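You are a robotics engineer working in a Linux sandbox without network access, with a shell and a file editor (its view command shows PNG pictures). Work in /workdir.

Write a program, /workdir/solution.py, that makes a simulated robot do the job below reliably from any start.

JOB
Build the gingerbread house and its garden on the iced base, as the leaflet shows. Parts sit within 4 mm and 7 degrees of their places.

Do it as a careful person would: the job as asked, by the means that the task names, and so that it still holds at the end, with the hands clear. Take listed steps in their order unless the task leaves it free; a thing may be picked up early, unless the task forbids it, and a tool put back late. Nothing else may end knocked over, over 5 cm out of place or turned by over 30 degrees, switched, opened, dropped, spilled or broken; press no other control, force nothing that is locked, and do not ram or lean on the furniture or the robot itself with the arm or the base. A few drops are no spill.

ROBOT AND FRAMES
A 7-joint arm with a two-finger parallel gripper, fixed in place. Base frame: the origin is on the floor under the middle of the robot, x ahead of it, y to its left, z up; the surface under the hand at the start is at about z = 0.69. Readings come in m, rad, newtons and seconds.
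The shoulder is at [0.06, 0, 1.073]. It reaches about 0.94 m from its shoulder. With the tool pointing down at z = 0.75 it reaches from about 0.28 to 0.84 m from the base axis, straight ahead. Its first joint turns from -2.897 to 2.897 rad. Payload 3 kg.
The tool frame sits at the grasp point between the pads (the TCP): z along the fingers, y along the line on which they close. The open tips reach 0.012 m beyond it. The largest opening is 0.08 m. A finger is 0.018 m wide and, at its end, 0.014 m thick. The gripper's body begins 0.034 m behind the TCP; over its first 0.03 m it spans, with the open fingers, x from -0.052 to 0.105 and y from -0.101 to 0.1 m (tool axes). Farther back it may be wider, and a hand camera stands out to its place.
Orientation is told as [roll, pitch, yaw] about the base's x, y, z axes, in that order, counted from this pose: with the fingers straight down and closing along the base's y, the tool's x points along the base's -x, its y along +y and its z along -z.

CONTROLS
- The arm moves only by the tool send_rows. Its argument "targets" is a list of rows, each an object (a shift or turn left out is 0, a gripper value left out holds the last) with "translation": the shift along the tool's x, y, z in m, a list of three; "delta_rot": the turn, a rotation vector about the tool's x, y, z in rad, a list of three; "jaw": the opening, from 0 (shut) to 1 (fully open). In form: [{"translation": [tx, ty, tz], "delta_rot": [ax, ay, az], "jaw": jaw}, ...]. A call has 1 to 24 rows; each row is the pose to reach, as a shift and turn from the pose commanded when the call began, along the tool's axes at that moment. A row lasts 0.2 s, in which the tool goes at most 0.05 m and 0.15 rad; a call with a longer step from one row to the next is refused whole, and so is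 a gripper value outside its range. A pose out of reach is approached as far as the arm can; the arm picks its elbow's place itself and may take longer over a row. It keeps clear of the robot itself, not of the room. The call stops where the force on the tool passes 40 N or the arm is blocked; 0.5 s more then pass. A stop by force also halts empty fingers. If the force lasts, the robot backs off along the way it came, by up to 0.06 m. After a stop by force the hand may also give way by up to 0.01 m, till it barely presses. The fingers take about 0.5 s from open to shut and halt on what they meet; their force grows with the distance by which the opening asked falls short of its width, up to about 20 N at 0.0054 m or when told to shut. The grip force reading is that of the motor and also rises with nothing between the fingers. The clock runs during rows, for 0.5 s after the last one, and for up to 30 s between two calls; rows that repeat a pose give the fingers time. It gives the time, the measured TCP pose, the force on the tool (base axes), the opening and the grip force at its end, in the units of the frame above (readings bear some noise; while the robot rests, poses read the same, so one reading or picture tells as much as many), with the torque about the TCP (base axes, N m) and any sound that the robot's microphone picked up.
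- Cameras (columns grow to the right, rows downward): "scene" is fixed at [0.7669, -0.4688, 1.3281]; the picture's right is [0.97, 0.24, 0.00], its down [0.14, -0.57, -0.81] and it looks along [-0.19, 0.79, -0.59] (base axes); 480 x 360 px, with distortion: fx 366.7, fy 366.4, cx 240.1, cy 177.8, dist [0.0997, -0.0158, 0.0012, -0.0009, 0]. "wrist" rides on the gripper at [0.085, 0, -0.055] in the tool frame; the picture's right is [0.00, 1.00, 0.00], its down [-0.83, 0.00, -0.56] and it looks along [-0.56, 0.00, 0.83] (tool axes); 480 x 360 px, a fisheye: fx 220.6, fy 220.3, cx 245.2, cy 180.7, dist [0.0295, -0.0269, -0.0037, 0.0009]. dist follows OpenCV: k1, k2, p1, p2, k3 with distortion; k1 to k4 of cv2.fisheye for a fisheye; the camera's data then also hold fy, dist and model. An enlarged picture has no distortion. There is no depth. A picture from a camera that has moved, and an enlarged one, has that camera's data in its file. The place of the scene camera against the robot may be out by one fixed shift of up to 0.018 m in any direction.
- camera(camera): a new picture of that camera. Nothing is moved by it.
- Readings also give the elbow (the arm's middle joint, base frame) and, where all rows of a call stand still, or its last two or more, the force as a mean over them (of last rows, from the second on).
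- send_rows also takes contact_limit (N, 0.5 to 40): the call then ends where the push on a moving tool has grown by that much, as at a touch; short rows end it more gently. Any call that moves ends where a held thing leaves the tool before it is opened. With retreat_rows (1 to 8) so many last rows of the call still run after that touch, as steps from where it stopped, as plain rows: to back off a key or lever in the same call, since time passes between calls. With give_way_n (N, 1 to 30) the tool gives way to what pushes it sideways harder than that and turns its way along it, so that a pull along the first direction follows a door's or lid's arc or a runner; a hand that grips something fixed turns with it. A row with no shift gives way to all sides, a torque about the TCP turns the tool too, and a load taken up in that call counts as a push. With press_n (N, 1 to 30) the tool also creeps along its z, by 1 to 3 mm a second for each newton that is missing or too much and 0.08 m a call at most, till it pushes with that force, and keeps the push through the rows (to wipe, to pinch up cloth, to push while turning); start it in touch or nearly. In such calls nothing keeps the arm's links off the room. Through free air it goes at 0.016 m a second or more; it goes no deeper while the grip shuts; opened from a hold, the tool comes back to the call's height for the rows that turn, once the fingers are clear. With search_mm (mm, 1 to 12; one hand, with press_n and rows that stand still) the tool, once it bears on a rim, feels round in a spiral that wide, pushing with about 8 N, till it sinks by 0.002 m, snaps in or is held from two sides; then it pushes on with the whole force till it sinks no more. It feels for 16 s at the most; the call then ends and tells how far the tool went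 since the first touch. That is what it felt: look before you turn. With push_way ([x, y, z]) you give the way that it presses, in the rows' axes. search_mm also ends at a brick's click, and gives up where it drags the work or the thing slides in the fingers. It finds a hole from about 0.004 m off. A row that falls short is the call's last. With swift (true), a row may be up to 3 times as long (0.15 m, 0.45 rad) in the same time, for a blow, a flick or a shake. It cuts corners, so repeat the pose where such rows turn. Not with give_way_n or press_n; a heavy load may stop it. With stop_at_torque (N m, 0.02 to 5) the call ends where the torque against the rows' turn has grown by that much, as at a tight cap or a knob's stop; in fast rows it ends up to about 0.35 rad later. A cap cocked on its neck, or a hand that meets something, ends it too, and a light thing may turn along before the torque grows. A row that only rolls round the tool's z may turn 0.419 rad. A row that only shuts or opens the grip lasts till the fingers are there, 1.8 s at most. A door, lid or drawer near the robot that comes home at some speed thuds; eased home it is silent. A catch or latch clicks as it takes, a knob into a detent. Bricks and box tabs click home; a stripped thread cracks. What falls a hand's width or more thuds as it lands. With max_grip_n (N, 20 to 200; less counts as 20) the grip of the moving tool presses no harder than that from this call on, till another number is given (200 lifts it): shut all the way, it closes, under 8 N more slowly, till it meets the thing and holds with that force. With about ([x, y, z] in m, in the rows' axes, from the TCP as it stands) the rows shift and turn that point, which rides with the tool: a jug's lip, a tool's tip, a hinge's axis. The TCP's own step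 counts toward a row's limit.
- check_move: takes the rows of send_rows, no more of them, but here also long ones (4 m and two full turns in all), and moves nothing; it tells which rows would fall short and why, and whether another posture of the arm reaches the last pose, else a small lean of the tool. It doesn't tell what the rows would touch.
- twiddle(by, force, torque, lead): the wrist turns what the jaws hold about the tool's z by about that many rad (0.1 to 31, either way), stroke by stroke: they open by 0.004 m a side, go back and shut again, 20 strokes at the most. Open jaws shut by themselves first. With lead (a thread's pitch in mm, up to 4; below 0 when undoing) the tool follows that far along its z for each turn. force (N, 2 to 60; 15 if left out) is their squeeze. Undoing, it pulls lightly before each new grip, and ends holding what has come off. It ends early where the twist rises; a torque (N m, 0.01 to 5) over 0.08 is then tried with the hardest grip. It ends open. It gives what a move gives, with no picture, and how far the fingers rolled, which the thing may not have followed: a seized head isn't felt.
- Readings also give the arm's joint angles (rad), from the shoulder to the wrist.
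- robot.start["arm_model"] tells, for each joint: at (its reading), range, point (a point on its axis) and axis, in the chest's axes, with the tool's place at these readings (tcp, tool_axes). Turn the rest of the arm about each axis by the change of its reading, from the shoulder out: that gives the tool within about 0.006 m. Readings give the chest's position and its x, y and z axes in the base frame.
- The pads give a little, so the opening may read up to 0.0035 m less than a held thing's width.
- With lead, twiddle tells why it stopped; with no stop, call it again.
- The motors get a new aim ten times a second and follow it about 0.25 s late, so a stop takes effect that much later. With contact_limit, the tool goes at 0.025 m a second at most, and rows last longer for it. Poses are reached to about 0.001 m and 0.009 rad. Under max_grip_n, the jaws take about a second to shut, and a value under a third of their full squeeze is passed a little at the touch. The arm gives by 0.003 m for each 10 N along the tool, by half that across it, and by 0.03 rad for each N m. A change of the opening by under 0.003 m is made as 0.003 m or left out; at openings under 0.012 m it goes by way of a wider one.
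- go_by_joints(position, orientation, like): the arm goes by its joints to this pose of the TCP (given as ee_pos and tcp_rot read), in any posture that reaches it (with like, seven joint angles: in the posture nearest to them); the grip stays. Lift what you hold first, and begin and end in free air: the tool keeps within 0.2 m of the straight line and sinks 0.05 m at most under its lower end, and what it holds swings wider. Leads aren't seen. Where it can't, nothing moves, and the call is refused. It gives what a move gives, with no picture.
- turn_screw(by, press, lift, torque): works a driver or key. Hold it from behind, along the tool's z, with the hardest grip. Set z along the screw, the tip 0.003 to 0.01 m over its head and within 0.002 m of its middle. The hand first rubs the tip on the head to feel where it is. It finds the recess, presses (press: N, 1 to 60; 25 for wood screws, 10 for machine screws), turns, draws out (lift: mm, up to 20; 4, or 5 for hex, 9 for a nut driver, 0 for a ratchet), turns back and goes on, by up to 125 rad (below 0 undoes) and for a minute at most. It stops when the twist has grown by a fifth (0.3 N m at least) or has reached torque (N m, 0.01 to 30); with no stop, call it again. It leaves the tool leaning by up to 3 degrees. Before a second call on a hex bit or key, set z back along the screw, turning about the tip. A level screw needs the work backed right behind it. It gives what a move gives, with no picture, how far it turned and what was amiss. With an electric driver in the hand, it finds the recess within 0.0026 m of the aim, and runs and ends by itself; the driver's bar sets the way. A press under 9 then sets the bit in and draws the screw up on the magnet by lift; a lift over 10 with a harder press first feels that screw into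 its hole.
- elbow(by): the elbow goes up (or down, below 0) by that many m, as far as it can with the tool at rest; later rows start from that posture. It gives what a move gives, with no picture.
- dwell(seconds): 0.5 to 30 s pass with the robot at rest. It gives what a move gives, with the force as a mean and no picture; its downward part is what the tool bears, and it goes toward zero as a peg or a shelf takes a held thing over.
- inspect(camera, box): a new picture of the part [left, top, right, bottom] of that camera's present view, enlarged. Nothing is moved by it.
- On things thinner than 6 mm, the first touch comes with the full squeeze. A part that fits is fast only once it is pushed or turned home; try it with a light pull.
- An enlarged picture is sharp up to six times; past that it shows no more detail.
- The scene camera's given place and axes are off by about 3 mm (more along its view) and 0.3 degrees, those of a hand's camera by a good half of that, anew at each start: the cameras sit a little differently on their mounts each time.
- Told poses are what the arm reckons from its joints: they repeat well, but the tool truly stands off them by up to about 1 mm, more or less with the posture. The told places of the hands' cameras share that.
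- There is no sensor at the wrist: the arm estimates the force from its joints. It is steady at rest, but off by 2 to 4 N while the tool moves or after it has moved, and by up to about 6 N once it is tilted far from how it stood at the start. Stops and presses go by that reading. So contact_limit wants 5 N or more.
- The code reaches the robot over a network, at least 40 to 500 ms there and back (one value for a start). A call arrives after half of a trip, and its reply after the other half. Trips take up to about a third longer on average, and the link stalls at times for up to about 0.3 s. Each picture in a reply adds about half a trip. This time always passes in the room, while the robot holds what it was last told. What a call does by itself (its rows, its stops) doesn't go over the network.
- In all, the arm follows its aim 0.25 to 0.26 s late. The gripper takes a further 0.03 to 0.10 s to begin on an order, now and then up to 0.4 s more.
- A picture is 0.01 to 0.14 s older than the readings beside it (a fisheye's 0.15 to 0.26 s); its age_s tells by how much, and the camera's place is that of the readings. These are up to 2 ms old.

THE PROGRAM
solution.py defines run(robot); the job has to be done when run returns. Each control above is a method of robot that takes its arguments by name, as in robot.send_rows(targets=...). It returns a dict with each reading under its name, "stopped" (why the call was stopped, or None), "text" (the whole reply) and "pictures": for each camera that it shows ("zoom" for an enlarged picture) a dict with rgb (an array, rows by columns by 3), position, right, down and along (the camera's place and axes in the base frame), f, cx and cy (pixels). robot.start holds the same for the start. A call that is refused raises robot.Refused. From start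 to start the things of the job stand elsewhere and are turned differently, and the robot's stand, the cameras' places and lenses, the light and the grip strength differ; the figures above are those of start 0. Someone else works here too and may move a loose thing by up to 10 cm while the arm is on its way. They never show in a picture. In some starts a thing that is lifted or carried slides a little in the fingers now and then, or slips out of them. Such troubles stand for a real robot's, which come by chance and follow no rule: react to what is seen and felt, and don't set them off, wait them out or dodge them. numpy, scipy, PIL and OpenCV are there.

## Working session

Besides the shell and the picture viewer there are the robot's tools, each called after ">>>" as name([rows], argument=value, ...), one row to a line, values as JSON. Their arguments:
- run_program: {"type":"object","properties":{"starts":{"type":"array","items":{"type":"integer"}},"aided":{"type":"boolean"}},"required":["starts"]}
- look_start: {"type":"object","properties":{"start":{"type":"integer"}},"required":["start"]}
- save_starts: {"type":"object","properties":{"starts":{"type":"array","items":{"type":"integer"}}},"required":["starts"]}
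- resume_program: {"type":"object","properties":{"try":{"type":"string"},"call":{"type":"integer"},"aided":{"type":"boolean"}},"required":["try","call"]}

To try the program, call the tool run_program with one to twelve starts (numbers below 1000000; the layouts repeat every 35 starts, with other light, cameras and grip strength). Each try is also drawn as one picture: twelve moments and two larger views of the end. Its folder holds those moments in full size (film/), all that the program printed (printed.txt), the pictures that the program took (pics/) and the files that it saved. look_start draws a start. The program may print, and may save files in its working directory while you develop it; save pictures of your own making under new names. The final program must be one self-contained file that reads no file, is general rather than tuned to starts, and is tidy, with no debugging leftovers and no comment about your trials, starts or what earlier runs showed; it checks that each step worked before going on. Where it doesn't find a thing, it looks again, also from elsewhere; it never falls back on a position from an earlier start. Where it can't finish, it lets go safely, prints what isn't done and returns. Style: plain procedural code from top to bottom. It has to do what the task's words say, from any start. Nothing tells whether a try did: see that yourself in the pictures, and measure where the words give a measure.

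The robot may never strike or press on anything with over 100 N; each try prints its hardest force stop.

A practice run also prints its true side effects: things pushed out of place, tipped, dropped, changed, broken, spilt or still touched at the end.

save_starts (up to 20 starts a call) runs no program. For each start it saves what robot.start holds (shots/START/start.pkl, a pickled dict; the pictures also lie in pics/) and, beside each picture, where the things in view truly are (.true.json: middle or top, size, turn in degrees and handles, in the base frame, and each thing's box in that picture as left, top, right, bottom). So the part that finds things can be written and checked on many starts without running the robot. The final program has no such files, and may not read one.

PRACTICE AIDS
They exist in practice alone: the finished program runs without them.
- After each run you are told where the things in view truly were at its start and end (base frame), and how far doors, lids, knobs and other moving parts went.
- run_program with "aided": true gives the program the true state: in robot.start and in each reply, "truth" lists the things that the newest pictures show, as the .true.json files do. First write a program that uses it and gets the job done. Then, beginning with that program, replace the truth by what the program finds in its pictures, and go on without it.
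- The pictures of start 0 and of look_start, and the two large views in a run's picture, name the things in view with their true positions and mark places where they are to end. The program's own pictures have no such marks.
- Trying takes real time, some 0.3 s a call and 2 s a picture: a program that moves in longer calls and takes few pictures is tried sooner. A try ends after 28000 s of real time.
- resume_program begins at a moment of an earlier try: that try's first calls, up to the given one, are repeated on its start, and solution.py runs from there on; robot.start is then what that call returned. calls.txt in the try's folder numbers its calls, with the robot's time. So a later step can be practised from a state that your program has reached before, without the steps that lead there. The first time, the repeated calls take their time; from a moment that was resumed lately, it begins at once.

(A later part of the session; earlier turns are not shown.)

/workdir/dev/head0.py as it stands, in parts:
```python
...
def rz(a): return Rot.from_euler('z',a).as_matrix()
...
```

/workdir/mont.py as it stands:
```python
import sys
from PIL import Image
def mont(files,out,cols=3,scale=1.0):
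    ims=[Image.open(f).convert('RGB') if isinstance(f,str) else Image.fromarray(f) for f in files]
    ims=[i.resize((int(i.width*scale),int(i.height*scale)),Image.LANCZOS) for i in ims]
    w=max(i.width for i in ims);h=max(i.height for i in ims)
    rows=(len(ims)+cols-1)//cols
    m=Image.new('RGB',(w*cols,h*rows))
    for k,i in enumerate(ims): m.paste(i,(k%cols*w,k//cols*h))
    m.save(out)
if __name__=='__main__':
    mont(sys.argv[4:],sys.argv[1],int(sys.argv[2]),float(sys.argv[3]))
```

View /workdir/pics/a.png

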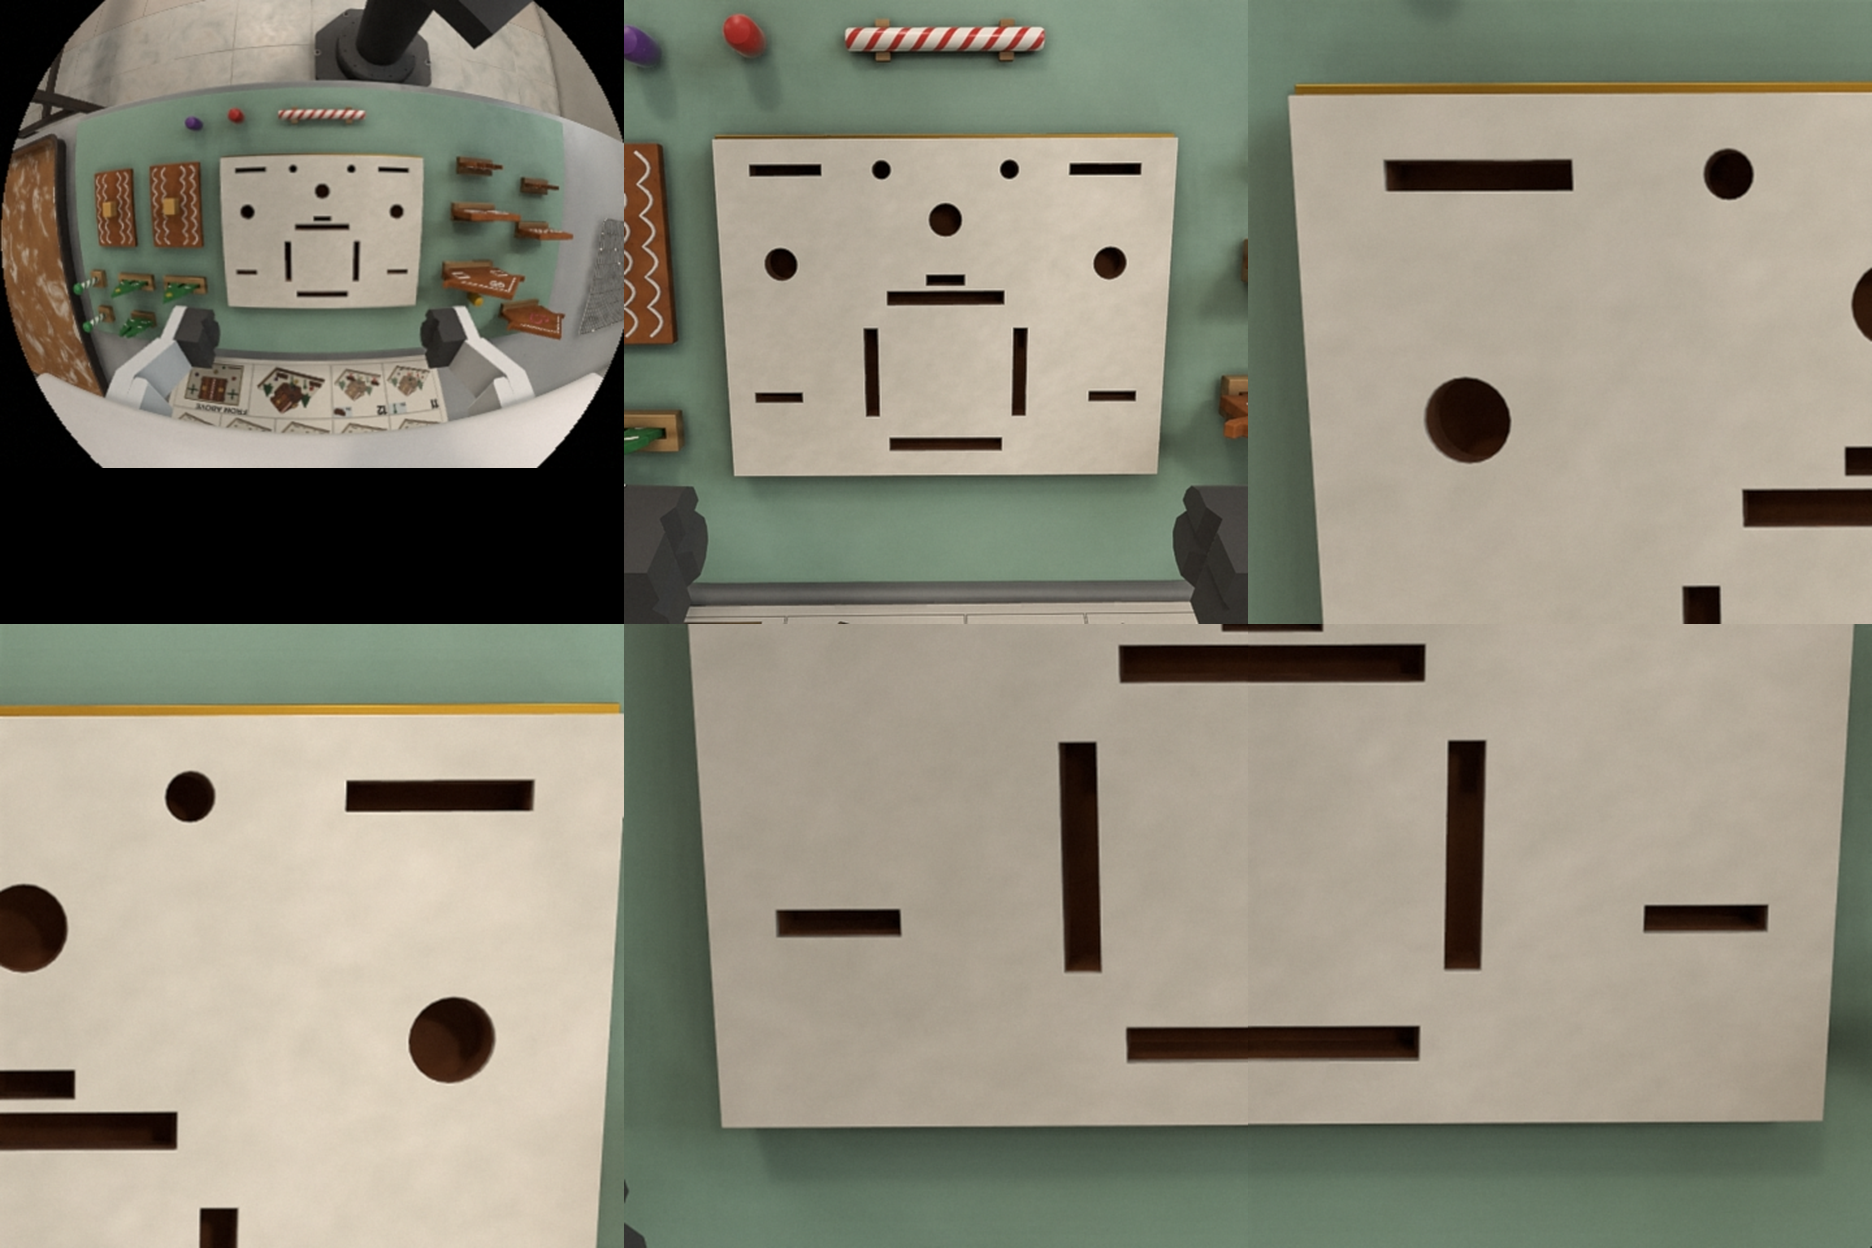

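View /workdir/pics/b.png

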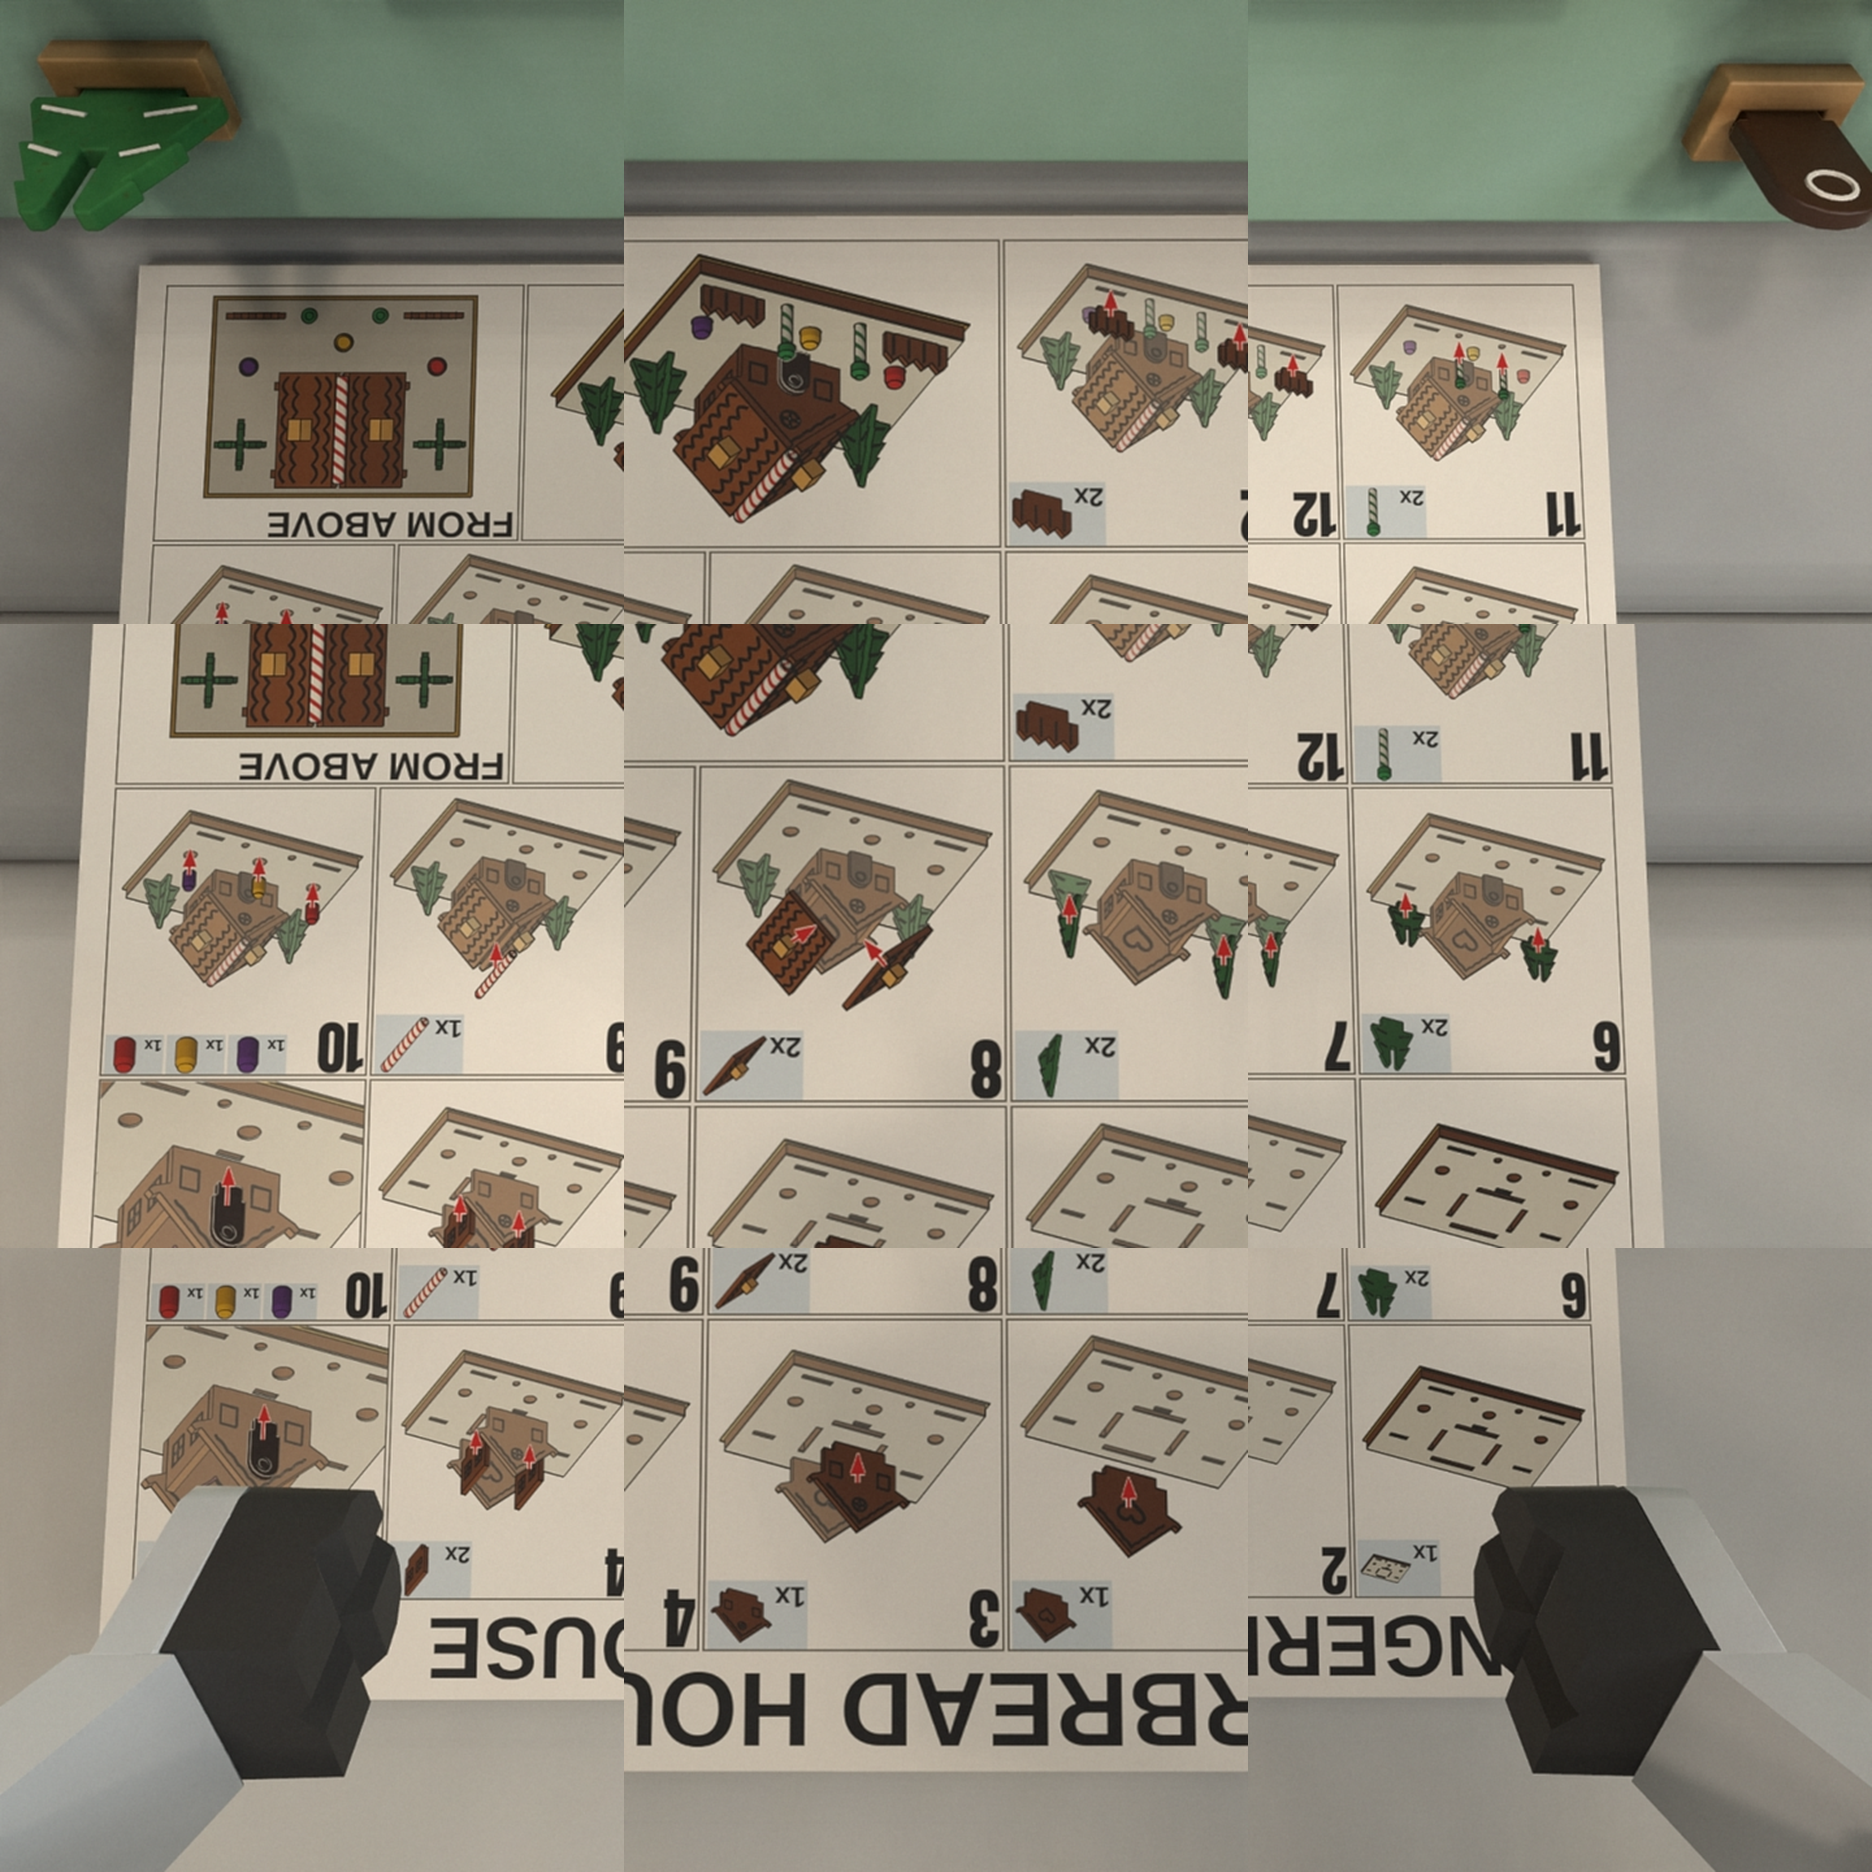

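```bash
cd /workdir; cat dev/head0.py > solution.py; cat >> solution.py <<'E'
import cv2
def proj(p,P):
    X=(np.atleast_2d(P)-p['position'])@np.array([p['right'],p['down'],p['along']]).T
    K=np.array([[p['f'],0,p['cx']],[0,p.get('fy',p['f']),p['cy']],[0,0,1.]])
    if p.get('model')=='fisheye': return cv2.fisheye.projectPoints(X[None],np.zeros(3),np.zeros(3),K,p['dist'])[0][0]
    return cv2.projectPoints(X,np.zeros(3),np.zeros(3),K,p.get('dist'))[0][:,0]
def run(robot):
    g=[t for t in robot.start['truth'] if t['name']=='heart gable'][0]
    K=rz(np.radians(g['yaw']));O=np.array([*g['centre'][:2],0.702])
    uv=proj(robot.start['pictures']['scene'],O+K@np.array([0.34,0.15,0.12]))[0]
    robot.inspect(camera='scene',box=[int(max(0,uv[0]-90)),int(max(0,uv[1]-90)),int(uv[0]+90),int(uv[1]+90)])
    uv=proj(robot.start['pictures']['scene'],O+K@np.array([0.46,0.11,0.05]))[0]
    robot.inspect(camera='scene',box=[int(max(0,uv[0]-40)),int(max(0,uv[1]-30)),int(uv[0]+40),int(uv[1]+30)])
E
```

```text
(no output)
```

>>> run_program(starts=[1,2,4,5,9,12,15,19,35,36,77,108], aided=true)

```text
start 1: the program ran to its end; ended at 0 s after 2 calls; force stops 0; side effects: none; picture: runs/005_start1/film.png
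truly, at the start (base frame, m): heart gable middle [0.594, 0.025, 0.762], turned -90.0 degrees; window gable middle [0.519, -0.095, 0.762], turned -90.0 degrees; house wall middle [0.459, 0.025, 0.736], turned -90.0 degrees; fence piece middle [0.389, 0.025, 0.724], turned -90.0 degrees; tree foot middle [0.604, -0.51, 0.736], turned -90.0 degrees; house wall middle [0.434, -0.095, 0.736], turned -90.0 degrees; fence piece middle [0.369, -0.095, 0.724], turned -90.0 degrees; tree foot middle [0.604, -0.6, 0.736], turned -90.0 degrees; chocolate door middle [0.609, -0.105, 0.731], turned -90.0 degrees; tree top middle [0.539, -0.51, 0.739], turned -90.0 degrees; candy post middle [0.604, -0.685, 0.737], turned -90.0 degrees; roof panel middle [0.424, -0.515, 0.714], turned -90.0 degrees; tree top middle [0.539, -0.6, 0.739], turned -90.0 degrees; candy post middle [0.539, -0.685, 0.737], turned -90.0 degrees; roof panel middle [0.424, -0.63, 0.714], turned -90.0 degrees; red gumdrop middle [0.309, -0.42, 0.716], turned -90.0 degrees
truly, at the end (base frame, m): heart gable middle [0.594, 0.025, 0.762], turned -90.0 degrees; window gable middle [0.519, -0.095, 0.762], turned -90.0 degrees; house wall middle [0.459, 0.025, 0.736], turned -90.0 degrees; fence piece middle [0.389, 0.025, 0.724], turned -90.0 degrees; tree foot middle [0.604, -0.51, 0.736], turned -90.0 degrees; house wall middle [0.434, -0.095, 0.736], turned -90.0 degrees; fence piece middle [0.369, -0.095, 0.724], turned -90.0 degrees; tree foot middle [0.604, -0.6, 0.736], turned -90.0 degrees; chocolate door middle [0.609, -0.105, 0.731], turned -90.0 degrees; tree top middle [0.539, -0.51, 0.739], turned -90.0 degrees; candy post middle [0.604, -0.685, 0.737], turned -90.0 degrees; roof panel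 middle [0.424, -0.515, 0.714], turned -90.0 degrees; tree top middle [0.539, -0.6, 0.739], turned -90.0 degrees; candy post middle [0.539, -0.685, 0.737], turned -90.0 degrees; roof panel middle [0.424, -0.63, 0.714], turned -90.0 degrees; red gumdrop middle [0.309, -0.42, 0.716], turned -90.0 degrees

start 2: the program ran to its end; ended at 0 s after 2 calls; force stops 0; side effects: none; picture: runs/005_start2/film.png
truly, at the start (base frame, m): heart gable middle [0.367, 0.544, 0.762], turned -45.0 degrees; window gable middle [0.399, 0.406, 0.762], turned -45.0 degrees; house wall middle [0.271, 0.448, 0.736], turned -45.0 degrees; fence piece middle [0.222, 0.399, 0.724], turned -45.0 degrees; tree foot middle [0.752, 0.173, 0.736], turned -45.0 degrees; house wall middle [0.339, 0.346, 0.736], turned -45.0 degrees; fence piece middle [0.293, 0.3, 0.724], turned -45.0 degrees; tree foot middle [0.816, 0.109, 0.736], turned -45.0 degrees; chocolate door middle [0.469, 0.463, 0.731], turned -45.0 degrees; tree top middle [0.706, 0.127, 0.739], turned -45.0 degrees; candy post middle [0.876, 0.049, 0.737], turned -45.0 degrees; roof panel middle [0.629, 0.042, 0.714], turned -45.0 degrees; tree top middle [0.77, 0.063, 0.739], turned -45.0 degrees; candy post middle [0.83, 0.003, 0.737], turned -45.0 degrees; roof panel middle [0.71, -0.039, 0.714], turned -45.0 degrees; red gumdrop middle [0.48, 0.028, 0.716], turned -45.0 degrees
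truly, at the end (base frame, m): heart gable middle [0.367, 0.544, 0.762], turned -45.0 degrees; window gable middle [0.399, 0.406, 0.762], turned -45.0 degrees; house wall middle [0.271, 0.448, 0.736], turned -45.0 degrees; fence piece middle [0.222, 0.399, 0.724], turned -45.0 degrees; tree foot middle [0.752, 0.173, 0.736], turned -45.0 degrees; house wall middle [0.339, 0.346, 0.736], turned -45.0 degrees; fence piece middle [0.293, 0.3, 0.724], turned -45.0 degrees; tree foot middle [0.816, 0.109, 0.736], turned -45.0 degrees; chocolate door middle [0.469, 0.463, 0.731], turned -45.0 degrees; tree top middle [0.706, 0.127, 0.739], turned -45.0 degrees; candy post middle [0.876, 0.049, 0.737], turned -45.0 degrees; roof panel middle [0.629, 0.042, 0.714], turned -45.0 degrees; tree top middle [0.77, 0.063, 0.739], turned -45.0 degrees; candy post middle [0.83, 0.003, 0.737], turned -45.0 degrees; roof panel middle [0.71, -0.039, 0.714], turned -45.0 degrees; red gumdrop middle [0.48, 0.028, 0.716], turned -45.0 degrees

start 4: the program ran to its end; ended at 1 s after 2 calls; force stops 0; side effects: none; picture: runs/005_start4/film.png
truly, at the start (base frame, m): heart gable middle [0.594, 0.075, 0.762], turned -90.0 degrees; window gable middle [0.519, -0.045, 0.762], turned -90.0 degrees; house wall middle [0.459, 0.075, 0.736], turned -90.0 degrees; fence piece middle [0.389, 0.075, 0.724], turned -90.0 degrees; tree foot middle [0.604, -0.46, 0.736], turned -90.0 degrees; house wall middle [0.434, -0.045, 0.736], turned -90.0 degrees; fence piece middle [0.369, -0.045, 0.724], turned -90.0 degrees; tree foot middle [0.604, -0.55, 0.736], turned -90.0 degrees; chocolate door middle [0.609, -0.055, 0.731], turned -90.0 degrees; tree top middle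 [0.539, -0.46, 0.739], turned -90.0 degrees; candy post middle [0.604, -0.635, 0.737], turned -90.0 degrees; roof panel middle [0.424, -0.465, 0.714], turned -90.0 degrees; tree top middle [0.539, -0.55, 0.739], turned -90.0 degrees; candy post middle [0.539, -0.635, 0.737], turned -90.0 degrees; roof panel middle [0.424, -0.58, 0.714], turned -90.0 degrees; red gumdrop middle [0.309, -0.37, 0.716], turned -90.0 degrees
truly, at the end (base frame, m): heart gable middle [0.594, 0.075, 0.762], turned -90.0 degrees; window gable middle [0.519, -0.045, 0.762], turned -90.0 degrees; house wall middle [0.459, 0.075, 0.736], turned -90.0 degrees; fence piece middle [0.389, 0.075, 0.724], turned -90.0 degrees; tree foot middle [0.604, -0.46, 0.736], turned -90.0 degrees; house wall middle [0.434, -0.045, 0.736], turned -90.0 degrees; fence piece middle [0.369, -0.045, 0.724], turned -90.0 degrees; tree foot middle [0.604, -0.55, 0.736], turned -90.0 degrees; chocolate door middle [0.609, -0.055, 0.731], turned -90.0 degrees; tree top middle [0.539, -0.46, 0.739], turned -90.0 degrees; candy post middle [0.604, -0.635, 0.737], turned -90.0 degrees; roof panel middle [0.424, -0.465, 0.714], turned -90.0 degrees; tree top middle [0.539, -0.55, 0.739], turned -90.0 degrees; candy post middle [0.539, -0.635, 0.737], turned -90.0 degrees; roof panel middle [0.424, -0.58, 0.714], turned -90.0 degrees; red gumdrop middle [0.309, -0.37, 0.716], turned -90.0 degrees

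start 5: the program ran to its end; ended at 0 s after 2 calls; force stops 0; side effects: none; picture: runs/005_start5/film.png
truly, at the start (base frame, m): heart gable middle [0.402, 0.579, 0.762], turned -45.0 degrees; window gable middle [0.434, 0.441, 0.762], turned -45.0 degrees; house wall middle [0.307, 0.484, 0.736], turned -45.0 degrees; fence piece middle [0.257, 0.434, 0.724], turned -45.0 degrees; tree foot middle [0.788, 0.208, 0.736], turned -45.0 degrees; house wall middle [0.374, 0.381, 0.736], turned -45.0 degrees; fence piece middle [0.328, 0.335, 0.724], turned -45.0 degrees; tree foot middle [0.851, 0.144, 0.736], turned -45.0 degrees; chocolate door middle [0.505, 0.498, 0.731], turned -45.0 degrees; tree top middle [0.742, 0.162, 0.739], turned -45.0 degrees; candy post middle [0.911, 0.084, 0.737], turned -45.0 degrees; roof panel middle [0.664, 0.077, 0.714], turned -45.0 degrees; tree top middle [0.805, 0.098, 0.739], turned -45.0 degrees; candy post middle [0.865, 0.038, 0.737], turned -45.0 degrees; roof panel middle [0.745, -0.004, 0.714], turned -45.0 degrees; red gumdrop middle [0.515, 0.063, 0.716], turned -45.0 degrees
truly, at the end (base frame, m): heart gable middle [0.402, 0.579, 0.762], turned -45.0 degrees; window gable middle [0.434, 0.441, 0.762], turned -45.0 degrees; house wall middle [0.307, 0.484, 0.736], turned -45.0 degrees; fence piece middle [0.257, 0.434, 0.724], turned -45.0 degrees; tree foot middle [0.788, 0.208, 0.736], turned -45.0 degrees; house wall middle [0.374, 0.381, 0.736], turned -45.0 degrees; fence piece middle [0.328, 0.335, 0.724], turned -45.0 degrees; tree foot middle [0.851, 0.144, 0.736], turned -45.0 degrees; chocolate door middle [0.505, 0.498, 0.731], turned -45.0 degrees; tree top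 middle [0.742, 0.162, 0.739], turned -45.0 degrees; candy post middle [0.911, 0.084, 0.737], turned -45.0 degrees; roof panel middle [0.664, 0.077, 0.714], turned -45.0 degrees; tree top middle [0.805, 0.098, 0.739], turned -45.0 degrees; candy post middle [0.865, 0.038, 0.737], turned -45.0 degrees; roof panel middle [0.745, -0.004, 0.714], turned -45.0 degrees; red gumdrop middle [0.515, 0.063, 0.716], turned -45.0 degrees

start 9: the program ran to its end; ended at 0 s after 2 calls; force stops 0; side effects: none; picture: runs/005_start9/film.png
truly, at the start (base frame, m): heart gable middle [0.508, -0.332, 0.762], turned -135.0 degrees; window gable middle [0.371, -0.363, 0.762], turned -135.0 degrees; house wall middle [0.413, -0.236, 0.736], turned -135.0 degrees; fence piece middle [0.363, -0.187, 0.724], turned -135.0 degrees; tree foot middle [0.137, -0.717, 0.736], turned -135.0 degrees; house wall middle [0.31, -0.303, 0.736], turned -135.0 degrees; fence piece middle [0.264, -0.257, 0.724], turned -135.0 degrees; tree foot middle [0.074, -0.781, 0.736], turned -135.0 degrees; chocolate door middle [0.427, -0.434, 0.731], turned -135.0 degrees; tree top middle [0.091, -0.671, 0.739], turned -135.0 degrees; candy post middle [0.013, -0.841, 0.737], turned -135.0 degrees; roof panel middle [0.006, -0.593, 0.714], turned -135.0 degrees; tree top middle [0.028, -0.735, 0.739], turned -135.0 degrees; candy post middle [-0.033, -0.795, 0.737], turned -135.0 degrees; roof panel middle [-0.075, -0.675, 0.714], turned -135.0 degrees; red gumdrop middle [-0.008, -0.445, 0.716], turned -135.0 degrees
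truly, at the end (base frame, m): heart gable middle [0.508, -0.332, 0.762], turned -135.0 degrees; window gable middle [0.371, -0.363, 0.762], turned -135.0 degrees; house wall middle [0.413, -0.236, 0.736], turned -135.0 degrees; fence piece middle [0.363, -0.187, 0.724], turned -135.0 degrees; tree foot middle [0.137, -0.717, 0.736], turned -135.0 degrees; house wall middle [0.31, -0.303, 0.736], turned -135.0 degrees; fence piece middle [0.264, -0.257, 0.724], turned -135.0 degrees; tree foot middle [0.074, -0.781, 0.736], turned -135.0 degrees; chocolate door middle [0.427, -0.434, 0.731], turned -135.0 degrees; tree top middle [0.091, -0.671, 0.739], turned -135.0 degrees; candy post middle [0.013, -0.841, 0.737], turned -135.0 degrees; roof panel middle [0.006, -0.593, 0.714], turned -135.0 degrees; tree top middle [0.028, -0.735, 0.739], turned -135.0 degrees; candy post middle [-0.033, -0.795, 0.737], turned -135.0 degrees; roof panel middle [-0.075, -0.675, 0.714], turned -135.0 degrees; red gumdrop middle [-0.008, -0.445, 0.716], turned -135.0 degrees

start 12: the program ran to its end; ended at 0 s after 2 calls; force stops 0; side effects: none; picture: runs/005_start12/film.png
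truly, at the start (base frame, m): heart gable middle [0.332, 0.721, 0.762], turned -45.0 degrees; window gable middle [0.363, 0.583, 0.762], turned -45.0 degrees; house wall middle [0.236, 0.625, 0.736], turned -45.0 degrees; fence piece middle [0.187, 0.576, 0.724], turned -45.0 degrees; tree foot middle [0.717, 0.349, 0.736], turned -45.0 degrees; house wall middle [0.303, 0.523, 0.736], turned -45.0 degrees; fence piece middle [0.257, 0.477, 0.724], turned -45.0 degrees; tree foot middle [0.781, 0.286, 0.736], turned -45.0 degrees; chocolate door middle [0.434, 0.639, 0.731], turned -45.0 degrees; tree top middle [0.671, 0.303, 0.739], turned -45.0 degrees; candy post middle [0.841, 0.226, 0.737], turned -45.0 degrees; roof panel middle [0.593, 0.218, 0.714], turned -45.0 degrees; tree top middle [0.735, 0.24, 0.739], turned -45.0 degrees; candy post middle [0.795, 0.18, 0.737], turned -45.0 degrees; roof panel middle [0.675, 0.137, 0.714], turned -45.0 degrees; red gumdrop middle [0.445, 0.204, 0.716], turned -45.0 degrees
truly, at the end (base frame, m): heart gable middle [0.332, 0.721, 0.762], turned -45.0 degrees; window gable middle [0.363, 0.583, 0.762], turned -45.0 degrees; house wall middle [0.236, 0.625, 0.736], turned -45.0 degrees; fence piece middle [0.187, 0.576, 0.724], turned -45.0 degrees; tree foot middle [0.717, 0.349, 0.736], turned -45.0 degrees; house wall middle [0.303, 0.523, 0.736], turned -45.0 degrees; fence piece middle [0.257, 0.477, 0.724], turned -45.0 degrees; tree foot middle [0.781, 0.286, 0.736], turned -45.0 degrees; chocolate door middle [0.434, 0.639, 0.731], turned -45.0 degrees; tree top middle [0.671, 0.303, 0.739], turned -45.0 degrees; candy post middle [0.841, 0.226, 0.737], turned -45.0 degrees; roof panel middle [0.593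, 0.218, 0.714], turned -45.0 degrees; tree top middle [0.735, 0.24, 0.739], turned -45.0 degrees; candy post middle [0.795, 0.18, 0.737], turned -45.0 degrees; roof panel middle [0.675, 0.137, 0.714], turned -45.0 degrees; red gumdrop middle [0.445, 0.204, 0.716], turned -45.0 degrees

start 15: the program ran to its end; ended at 0 s after 2 calls; force stops 0; side effects: none; picture: runs/005_start15/film.png
truly, at the start (base frame, m): heart gable middle [0.402, 0.579, 0.762], turned -45.0 degrees; window gable middle [0.434, 0.441, 0.762], turned -45.0 degrees; house wall middle [0.307, 0.484, 0.736], turned -45.0 degrees; fence piece middle [0.257, 0.434, 0.724], turned -45.0 degrees; tree foot middle [0.788, 0.208, 0.736], turned -45.0 degrees; house wall middle [0.374, 0.381, 0.736], turned -45.0 degrees; fence piece middle [0.328, 0.335, 0.724], turned -45.0 degrees; tree foot middle [0.851, 0.144, 0.736], turned -45.0 degrees; chocolate door middle [0.505, 0.498, 0.731], turned -45.0 degrees; tree top middle [0.742, 0.162, 0.739], turned -45.0 degrees; candy post middle [0.911, 0.084, 0.737], turned -45.0 degrees; roof panel middle [0.664, 0.077, 0.714], turned -45.0 degrees; tree top middle [0.805, 0.098, 0.739], turned -45.0 degrees; candy post middle [0.865, 0.038, 0.737], turned -45.0 degrees; roof panel middle [0.745, -0.004, 0.714], turned -45.0 degrees; red gumdrop middle [0.515, 0.063, 0.716], turned -45.0 degrees
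truly, at the end (base frame, m): heart gable middle [0.402, 0.579, 0.762], turned -45.0 degrees; window gable middle [0.434, 0.441, 0.762], turned -45.0 degrees; house wall middle [0.307, 0.484, 0.736], turned -45.0 degrees; fence piece middle [0.257, 0.434, 0.724], turned -45.0 degrees; tree foot middle [0.788, 0.208, 0.736], turned -45.0 degrees; house wall middle [0.374, 0.381, 0.736], turned -45.0 degrees; fence piece middle [0.328, 0.335, 0.724], turned -45.0 degrees; tree foot middle [0.851, 0.144, 0.736], turned -45.0 degrees; chocolate door middle [0.505, 0.498, 0.731], turned -45.0 degrees; tree top middle [0.742, 0.162, 0.739], turned -45.0 degrees; candy post middle [0.911, 0.084, 0.737], turned -45.0 degrees; roof panel middle [0.664, 0.077, 0.714], turned -45.0 degrees; tree top middle [0.805, 0.098, 0.739], turned -45.0 degrees; candy post middle [0.865, 0.038, 0.737], turned -45.0 degrees; roof panel middle [0.745, -0.004, 0.714], turned -45.0 degrees; red gumdrop middle [0.515, 0.063, 0.716], turned -45.0 degrees

start 19: the program ran to its end; ended at 1 s after 2 calls; force stops 0; side effects: none; picture: runs/005_start19/film.png
truly, at the start (base frame, m): heart gable middle [0.19, 0.721, 0.762], turned -45.0 degrees; window gable middle [0.222, 0.583, 0.762], turned -45.0 degrees; house wall middle [0.095, 0.625, 0.736], turned -45.0 degrees; fence piece middle [0.045, 0.576, 0.724], turned -45.0 degrees; tree foot middle [0.576, 0.349, 0.736], turned -45.0 degrees; house wall middle [0.162, 0.523, 0.736], turned -45.0 degrees; fence piece middle [0.116, 0.477, 0.724], turned -45.0 degrees; tree foot middle [0.639, 0.286, 0.736], turned -45.0 degrees; chocolate door middle [0.293, 0.639, 0.731], turned -45.0 degrees; tree top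 middle [0.53, 0.303, 0.739], turned -45.0 degrees; candy post middle [0.699, 0.226, 0.737], turned -45.0 degrees; roof panel middle [0.452, 0.219, 0.714], turned -45.0 degrees; tree top middle [0.593, 0.24, 0.739], turned -45.0 degrees; candy post middle [0.653, 0.18, 0.737], turned -45.0 degrees; roof panel middle [0.533, 0.137, 0.714], turned -45.0 degrees; red gumdrop middle [0.303, 0.204, 0.716], turned -45.0 degrees
truly, at the end (base frame, m): heart gable middle [0.19, 0.721, 0.762], turned -45.0 degrees; window gable middle [0.222, 0.583, 0.762], turned -45.0 degrees; house wall middle [0.095, 0.625, 0.736], turned -45.0 degrees; fence piece middle [0.045, 0.576, 0.724], turned -45.0 degrees; tree foot middle [0.576, 0.349, 0.736], turned -45.0 degrees; house wall middle [0.162, 0.523, 0.736], turned -45.0 degrees; fence piece middle [0.116, 0.477, 0.724], turned -45.0 degrees; tree foot middle [0.639, 0.286, 0.736], turned -45.0 degrees; chocolate door middle [0.293, 0.639, 0.731], turned -45.0 degrees; tree top middle [0.53, 0.303, 0.739], turned -45.0 degrees; candy post middle [0.699, 0.226, 0.737], turned -45.0 degrees; roof panel middle [0.452, 0.219, 0.714], turned -45.0 degrees; tree top middle [0.593, 0.24, 0.739], turned -45.0 degrees; candy post middle [0.653, 0.18, 0.737], turned -45.0 degrees; roof panel middle [0.533, 0.137, 0.714], turned -45.0 degrees; red gumdrop middle [0.303, 0.204, 0.716], turned -45.0 degrees

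start 35: the program ran to its end; ended at 1 s after 2 calls; force stops 0; side effects: none; picture: runs/005_start35/film.png
truly, at the start (base frame, m): heart gable middle [0.402, 0.579, 0.762], turned -45.0 degrees; window gable middle [0.434, 0.441, 0.762], turned -45.0 degrees; house wall middle [0.307, 0.484, 0.736], turned -45.0 degrees; fence piece middle [0.257, 0.434, 0.724], turned -45.0 degrees; tree foot middle [0.788, 0.208, 0.736], turned -45.0 degrees; house wall middle [0.374, 0.381, 0.736], turned -45.0 degrees; fence piece middle [0.328, 0.335, 0.724], turned -45.0 degrees; tree foot middle [0.851, 0.144, 0.736], turned -45.0 degrees; chocolate door middle [0.505, 0.498, 0.731], turned -45.0 degrees; tree top middle [0.742, 0.162, 0.739], turned -45.0 degrees; candy post middle [0.911, 0.084, 0.737], turned -45.0 degrees; roof panel middle [0.664, 0.077, 0.714], turned -45.0 degrees; tree top middle [0.805, 0.098, 0.739], turned -45.0 degrees; candy post middle [0.865, 0.038, 0.737], turned -45.0 degrees; roof panel middle [0.745, -0.004, 0.714], turned -45.0 degrees; red gumdrop middle [0.515, 0.063, 0.716], turned -45.0 degrees
truly, at the end (base frame, m): heart gable middle [0.402, 0.579, 0.762], turned -45.0 degrees; window gable middle [0.434, 0.441, 0.762], turned -45.0 degrees; house wall middle [0.307, 0.484, 0.736], turned -45.0 degrees; fence piece middle [0.257, 0.434, 0.724], turned -45.0 degrees; tree foot middle [0.788, 0.208, 0.736], turned -45.0 degrees; house wall middle [0.374, 0.381, 0.736], turned -45.0 degrees; fence piece middle [0.328, 0.335, 0.724], turned -45.0 degrees; tree foot middle [0.851, 0.144, 0.736], turned -45.0 degrees; chocolate door middle [0.505, 0.498, 0.731], turned -45.0 degrees; tree top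 middle [0.742, 0.162, 0.739], turned -45.0 degrees; candy post middle [0.911, 0.084, 0.737], turned -45.0 degrees; roof panel middle [0.664, 0.077, 0.714], turned -45.0 degrees; tree top middle [0.805, 0.098, 0.739], turned -45.0 degrees; candy post middle [0.865, 0.038, 0.737], turned -45.0 degrees; roof panel middle [0.745, -0.004, 0.714], turned -45.0 degrees; red gumdrop middle [0.515, 0.063, 0.716], turned -45.0 degrees

start 36: the program ran to its end; ended at 1 s after 2 calls; force stops 0; side effects: none; picture: runs/005_start36/film.png
truly, at the start (base frame, m): heart gable middle [0.594, 0.025, 0.762], turned -90.0 degrees; window gable middle [0.519, -0.095, 0.762], turned -90.0 degrees; house wall middle [0.459, 0.025, 0.736], turned -90.0 degrees; fence piece middle [0.389, 0.025, 0.724], turned -90.0 degrees; tree foot middle [0.604, -0.51, 0.736], turned -90.0 degrees; house wall middle [0.434, -0.095, 0.736], turned -90.0 degrees; fence piece middle [0.369, -0.095, 0.724], turned -90.0 degrees; tree foot middle [0.604, -0.6, 0.736], turned -90.0 degrees; chocolate door middle [0.609, -0.105, 0.731], turned -90.0 degrees; tree top middle [0.539, -0.51, 0.739], turned -90.0 degrees; candy post middle [0.604, -0.685, 0.737], turned -90.0 degrees; roof panel middle [0.424, -0.515, 0.714], turned -90.0 degrees; tree top middle [0.539, -0.6, 0.739], turned -90.0 degrees; candy post middle [0.539, -0.685, 0.737], turned -90.0 degrees; roof panel middle [0.424, -0.63, 0.714], turned -90.0 degrees; red gumdrop middle [0.309, -0.42, 0.716], turned -90.0 degrees
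truly, at the end (base frame, m): heart gable middle [0.594, 0.025, 0.762], turned -90.0 degrees; window gable middle [0.519, -0.095, 0.762], turned -90.0 degrees; house wall middle [0.459, 0.025, 0.736], turned -90.0 degrees; fence piece middle [0.389, 0.025, 0.724], turned -90.0 degrees; tree foot middle [0.604, -0.51, 0.736], turned -90.0 degrees; house wall middle [0.434, -0.095, 0.736], turned -90.0 degrees; fence piece middle [0.369, -0.095, 0.724], turned -90.0 degrees; tree foot middle [0.604, -0.6, 0.736], turned -90.0 degrees; chocolate door middle [0.609, -0.105, 0.731], turned -90.0 degrees; tree top middle [0.539, -0.51, 0.739], turned -90.0 degrees; candy post middle [0.604, -0.685, 0.737], turned -90.0 degrees; roof panel middle [0.424, -0.515, 0.714], turned -90.0 degrees; tree top middle [0.539, -0.6, 0.739], turned -90.0 degrees; candy post middle [0.539, -0.685, 0.737], turned -90.0 degrees; roof panel middle [0.424, -0.63, 0.714], turned -90.0 degrees; red gumdrop middle [0.309, -0.42, 0.716], turned -90.0 degrees

start 77: the program ran to its end; ended at 0 s after 2 calls; force stops 0; side effects: none; picture: runs/005_start77/film.png
truly, at the start (base frame, m): heart gable middle [0.594, 0.075, 0.762], turned -90.0 degrees; window gable middle [0.519, -0.045, 0.762], turned -90.0 degrees; house wall middle [0.459, 0.075, 0.736], turned -90.0 degrees; fence piece middle [0.389, 0.075, 0.724], turned -90.0 degrees; tree foot middle [0.604, -0.46, 0.736], turned -90.0 degrees; house wall middle [0.434, -0.045, 0.736], turned -90.0 degrees; fence piece middle [0.369, -0.045, 0.724], turned -90.0 degrees; tree foot middle [0.604, -0.55, 0.736], turned -90.0 degrees; chocolate door middle [0.609, -0.055, 0.731], turned -90.0 degrees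; tree top middle [0.539, -0.46, 0.739], turned -90.0 degrees; candy post middle [0.604, -0.635, 0.737], turned -90.0 degrees; roof panel middle [0.424, -0.465, 0.714], turned -90.0 degrees; tree top middle [0.539, -0.55, 0.739], turned -90.0 degrees; candy post middle [0.539, -0.635, 0.737], turned -90.0 degrees; roof panel middle [0.424, -0.58, 0.714], turned -90.0 degrees; red gumdrop middle [0.309, -0.37, 0.716], turned -90.0 degrees
truly, at the end (base frame, m): heart gable middle [0.594, 0.075, 0.762], turned -90.0 degrees; window gable middle [0.519, -0.045, 0.762], turned -90.0 degrees; house wall middle [0.459, 0.075, 0.736], turned -90.0 degrees; fence piece middle [0.389, 0.075, 0.724], turned -90.0 degrees; tree foot middle [0.604, -0.46, 0.736], turned -90.0 degrees; house wall middle [0.434, -0.045, 0.736], turned -90.0 degrees; fence piece middle [0.369, -0.045, 0.724], turned -90.0 degrees; tree foot middle [0.604, -0.55, 0.736], turned -90.0 degrees; chocolate door middle [0.609, -0.055, 0.731], turned -90.0 degrees; tree top middle [0.539, -0.46, 0.739], turned -90.0 degrees; candy post middle [0.604, -0.635, 0.737], turned -90.0 degrees; roof panel middle [0.424, -0.465, 0.714], turned -90.0 degrees; tree top middle [0.539, -0.55, 0.739], turned -90.0 degrees; candy post middle [0.539, -0.635, 0.737], turned -90.0 degrees; roof panel middle [0.424, -0.58, 0.714], turned -90.0 degrees; red gumdrop middle [0.309, -0.37, 0.716], turned -90.0 degrees

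start 108: the program ran to its end; ended at 1 s after 2 calls; force stops 0; side effects: none; picture: runs/005_start108/film.png
truly, at the start (base frame, m): heart gable middle [0.367, 0.614, 0.762], turned -45.0 degrees; window gable middle [0.399, 0.477, 0.762], turned -45.0 degrees; house wall middle [0.272, 0.519, 0.736], turned -45.0 degrees; fence piece middle [0.222, 0.47, 0.724], turned -45.0 degrees; tree foot middle [0.752, 0.243, 0.736], turned -45.0 degrees; house wall middle [0.339, 0.416, 0.736], turned -45.0 degrees; fence piece middle [0.293, 0.371, 0.724], turned -45.0 degrees; tree foot middle [0.816, 0.18, 0.736], turned -45.0 degrees; chocolate door middle [0.47, 0.533, 0.731], turned -45.0 degrees; tree top middle [0.706, 0.197, 0.739], turned -45.0 degrees; candy post middle [0.876, 0.12, 0.737], turned -45.0 degrees; roof panel middle [0.629, 0.112, 0.714], turned -45.0 degrees; tree top middle [0.77, 0.134, 0.739], turned -45.0 degrees; candy post middle [0.83, 0.074, 0.737], turned -45.0 degrees; roof panel middle [0.71, 0.031, 0.714], turned -45.0 degrees; red gumdrop middle [0.48, 0.098, 0.716], turned -45.0 degrees
truly, at the end (base frame, m): heart gable middle [0.367, 0.614, 0.762], turned -45.0 degrees; window gable middle [0.399, 0.477, 0.762], turned -45.0 degrees; house wall middle [0.272, 0.519, 0.736], turned -45.0 degrees; fence piece middle [0.222, 0.47, 0.724], turned -45.0 degrees; tree foot middle [0.752, 0.243, 0.736], turned -45.0 degrees; house wall middle [0.339, 0.416, 0.736], turned -45.0 degrees; fence piece middle [0.293, 0.371, 0.724], turned -45.0 degrees; tree foot middle [0.816, 0.18, 0.736], turned -45.0 degrees; chocolate door middle [0.47, 0.533, 0.731], turned -45.0 degrees; tree top middle [0.706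, 0.197, 0.739], turned -45.0 degrees; candy post middle [0.876, 0.12, 0.737], turned -45.0 degrees; roof panel middle [0.629, 0.112, 0.714], turned -45.0 degrees; tree top middle [0.77, 0.134, 0.739], turned -45.0 degrees; candy post middle [0.83, 0.074, 0.737], turned -45.0 degrees; roof panel middle [0.71, 0.031, 0.714], turned -45.0 degrees; red gumdrop middle [0.48, 0.098, 0.716], turned -45.0 degrees
```

```bash
cd /workdir; python3 mont.py pics/a.png 4 0.9 $(for d in $(ls -d runs/* | tail -12); do ls $d/pics/*zoom.png | tail -1; done)
```

```text
(no output)
```

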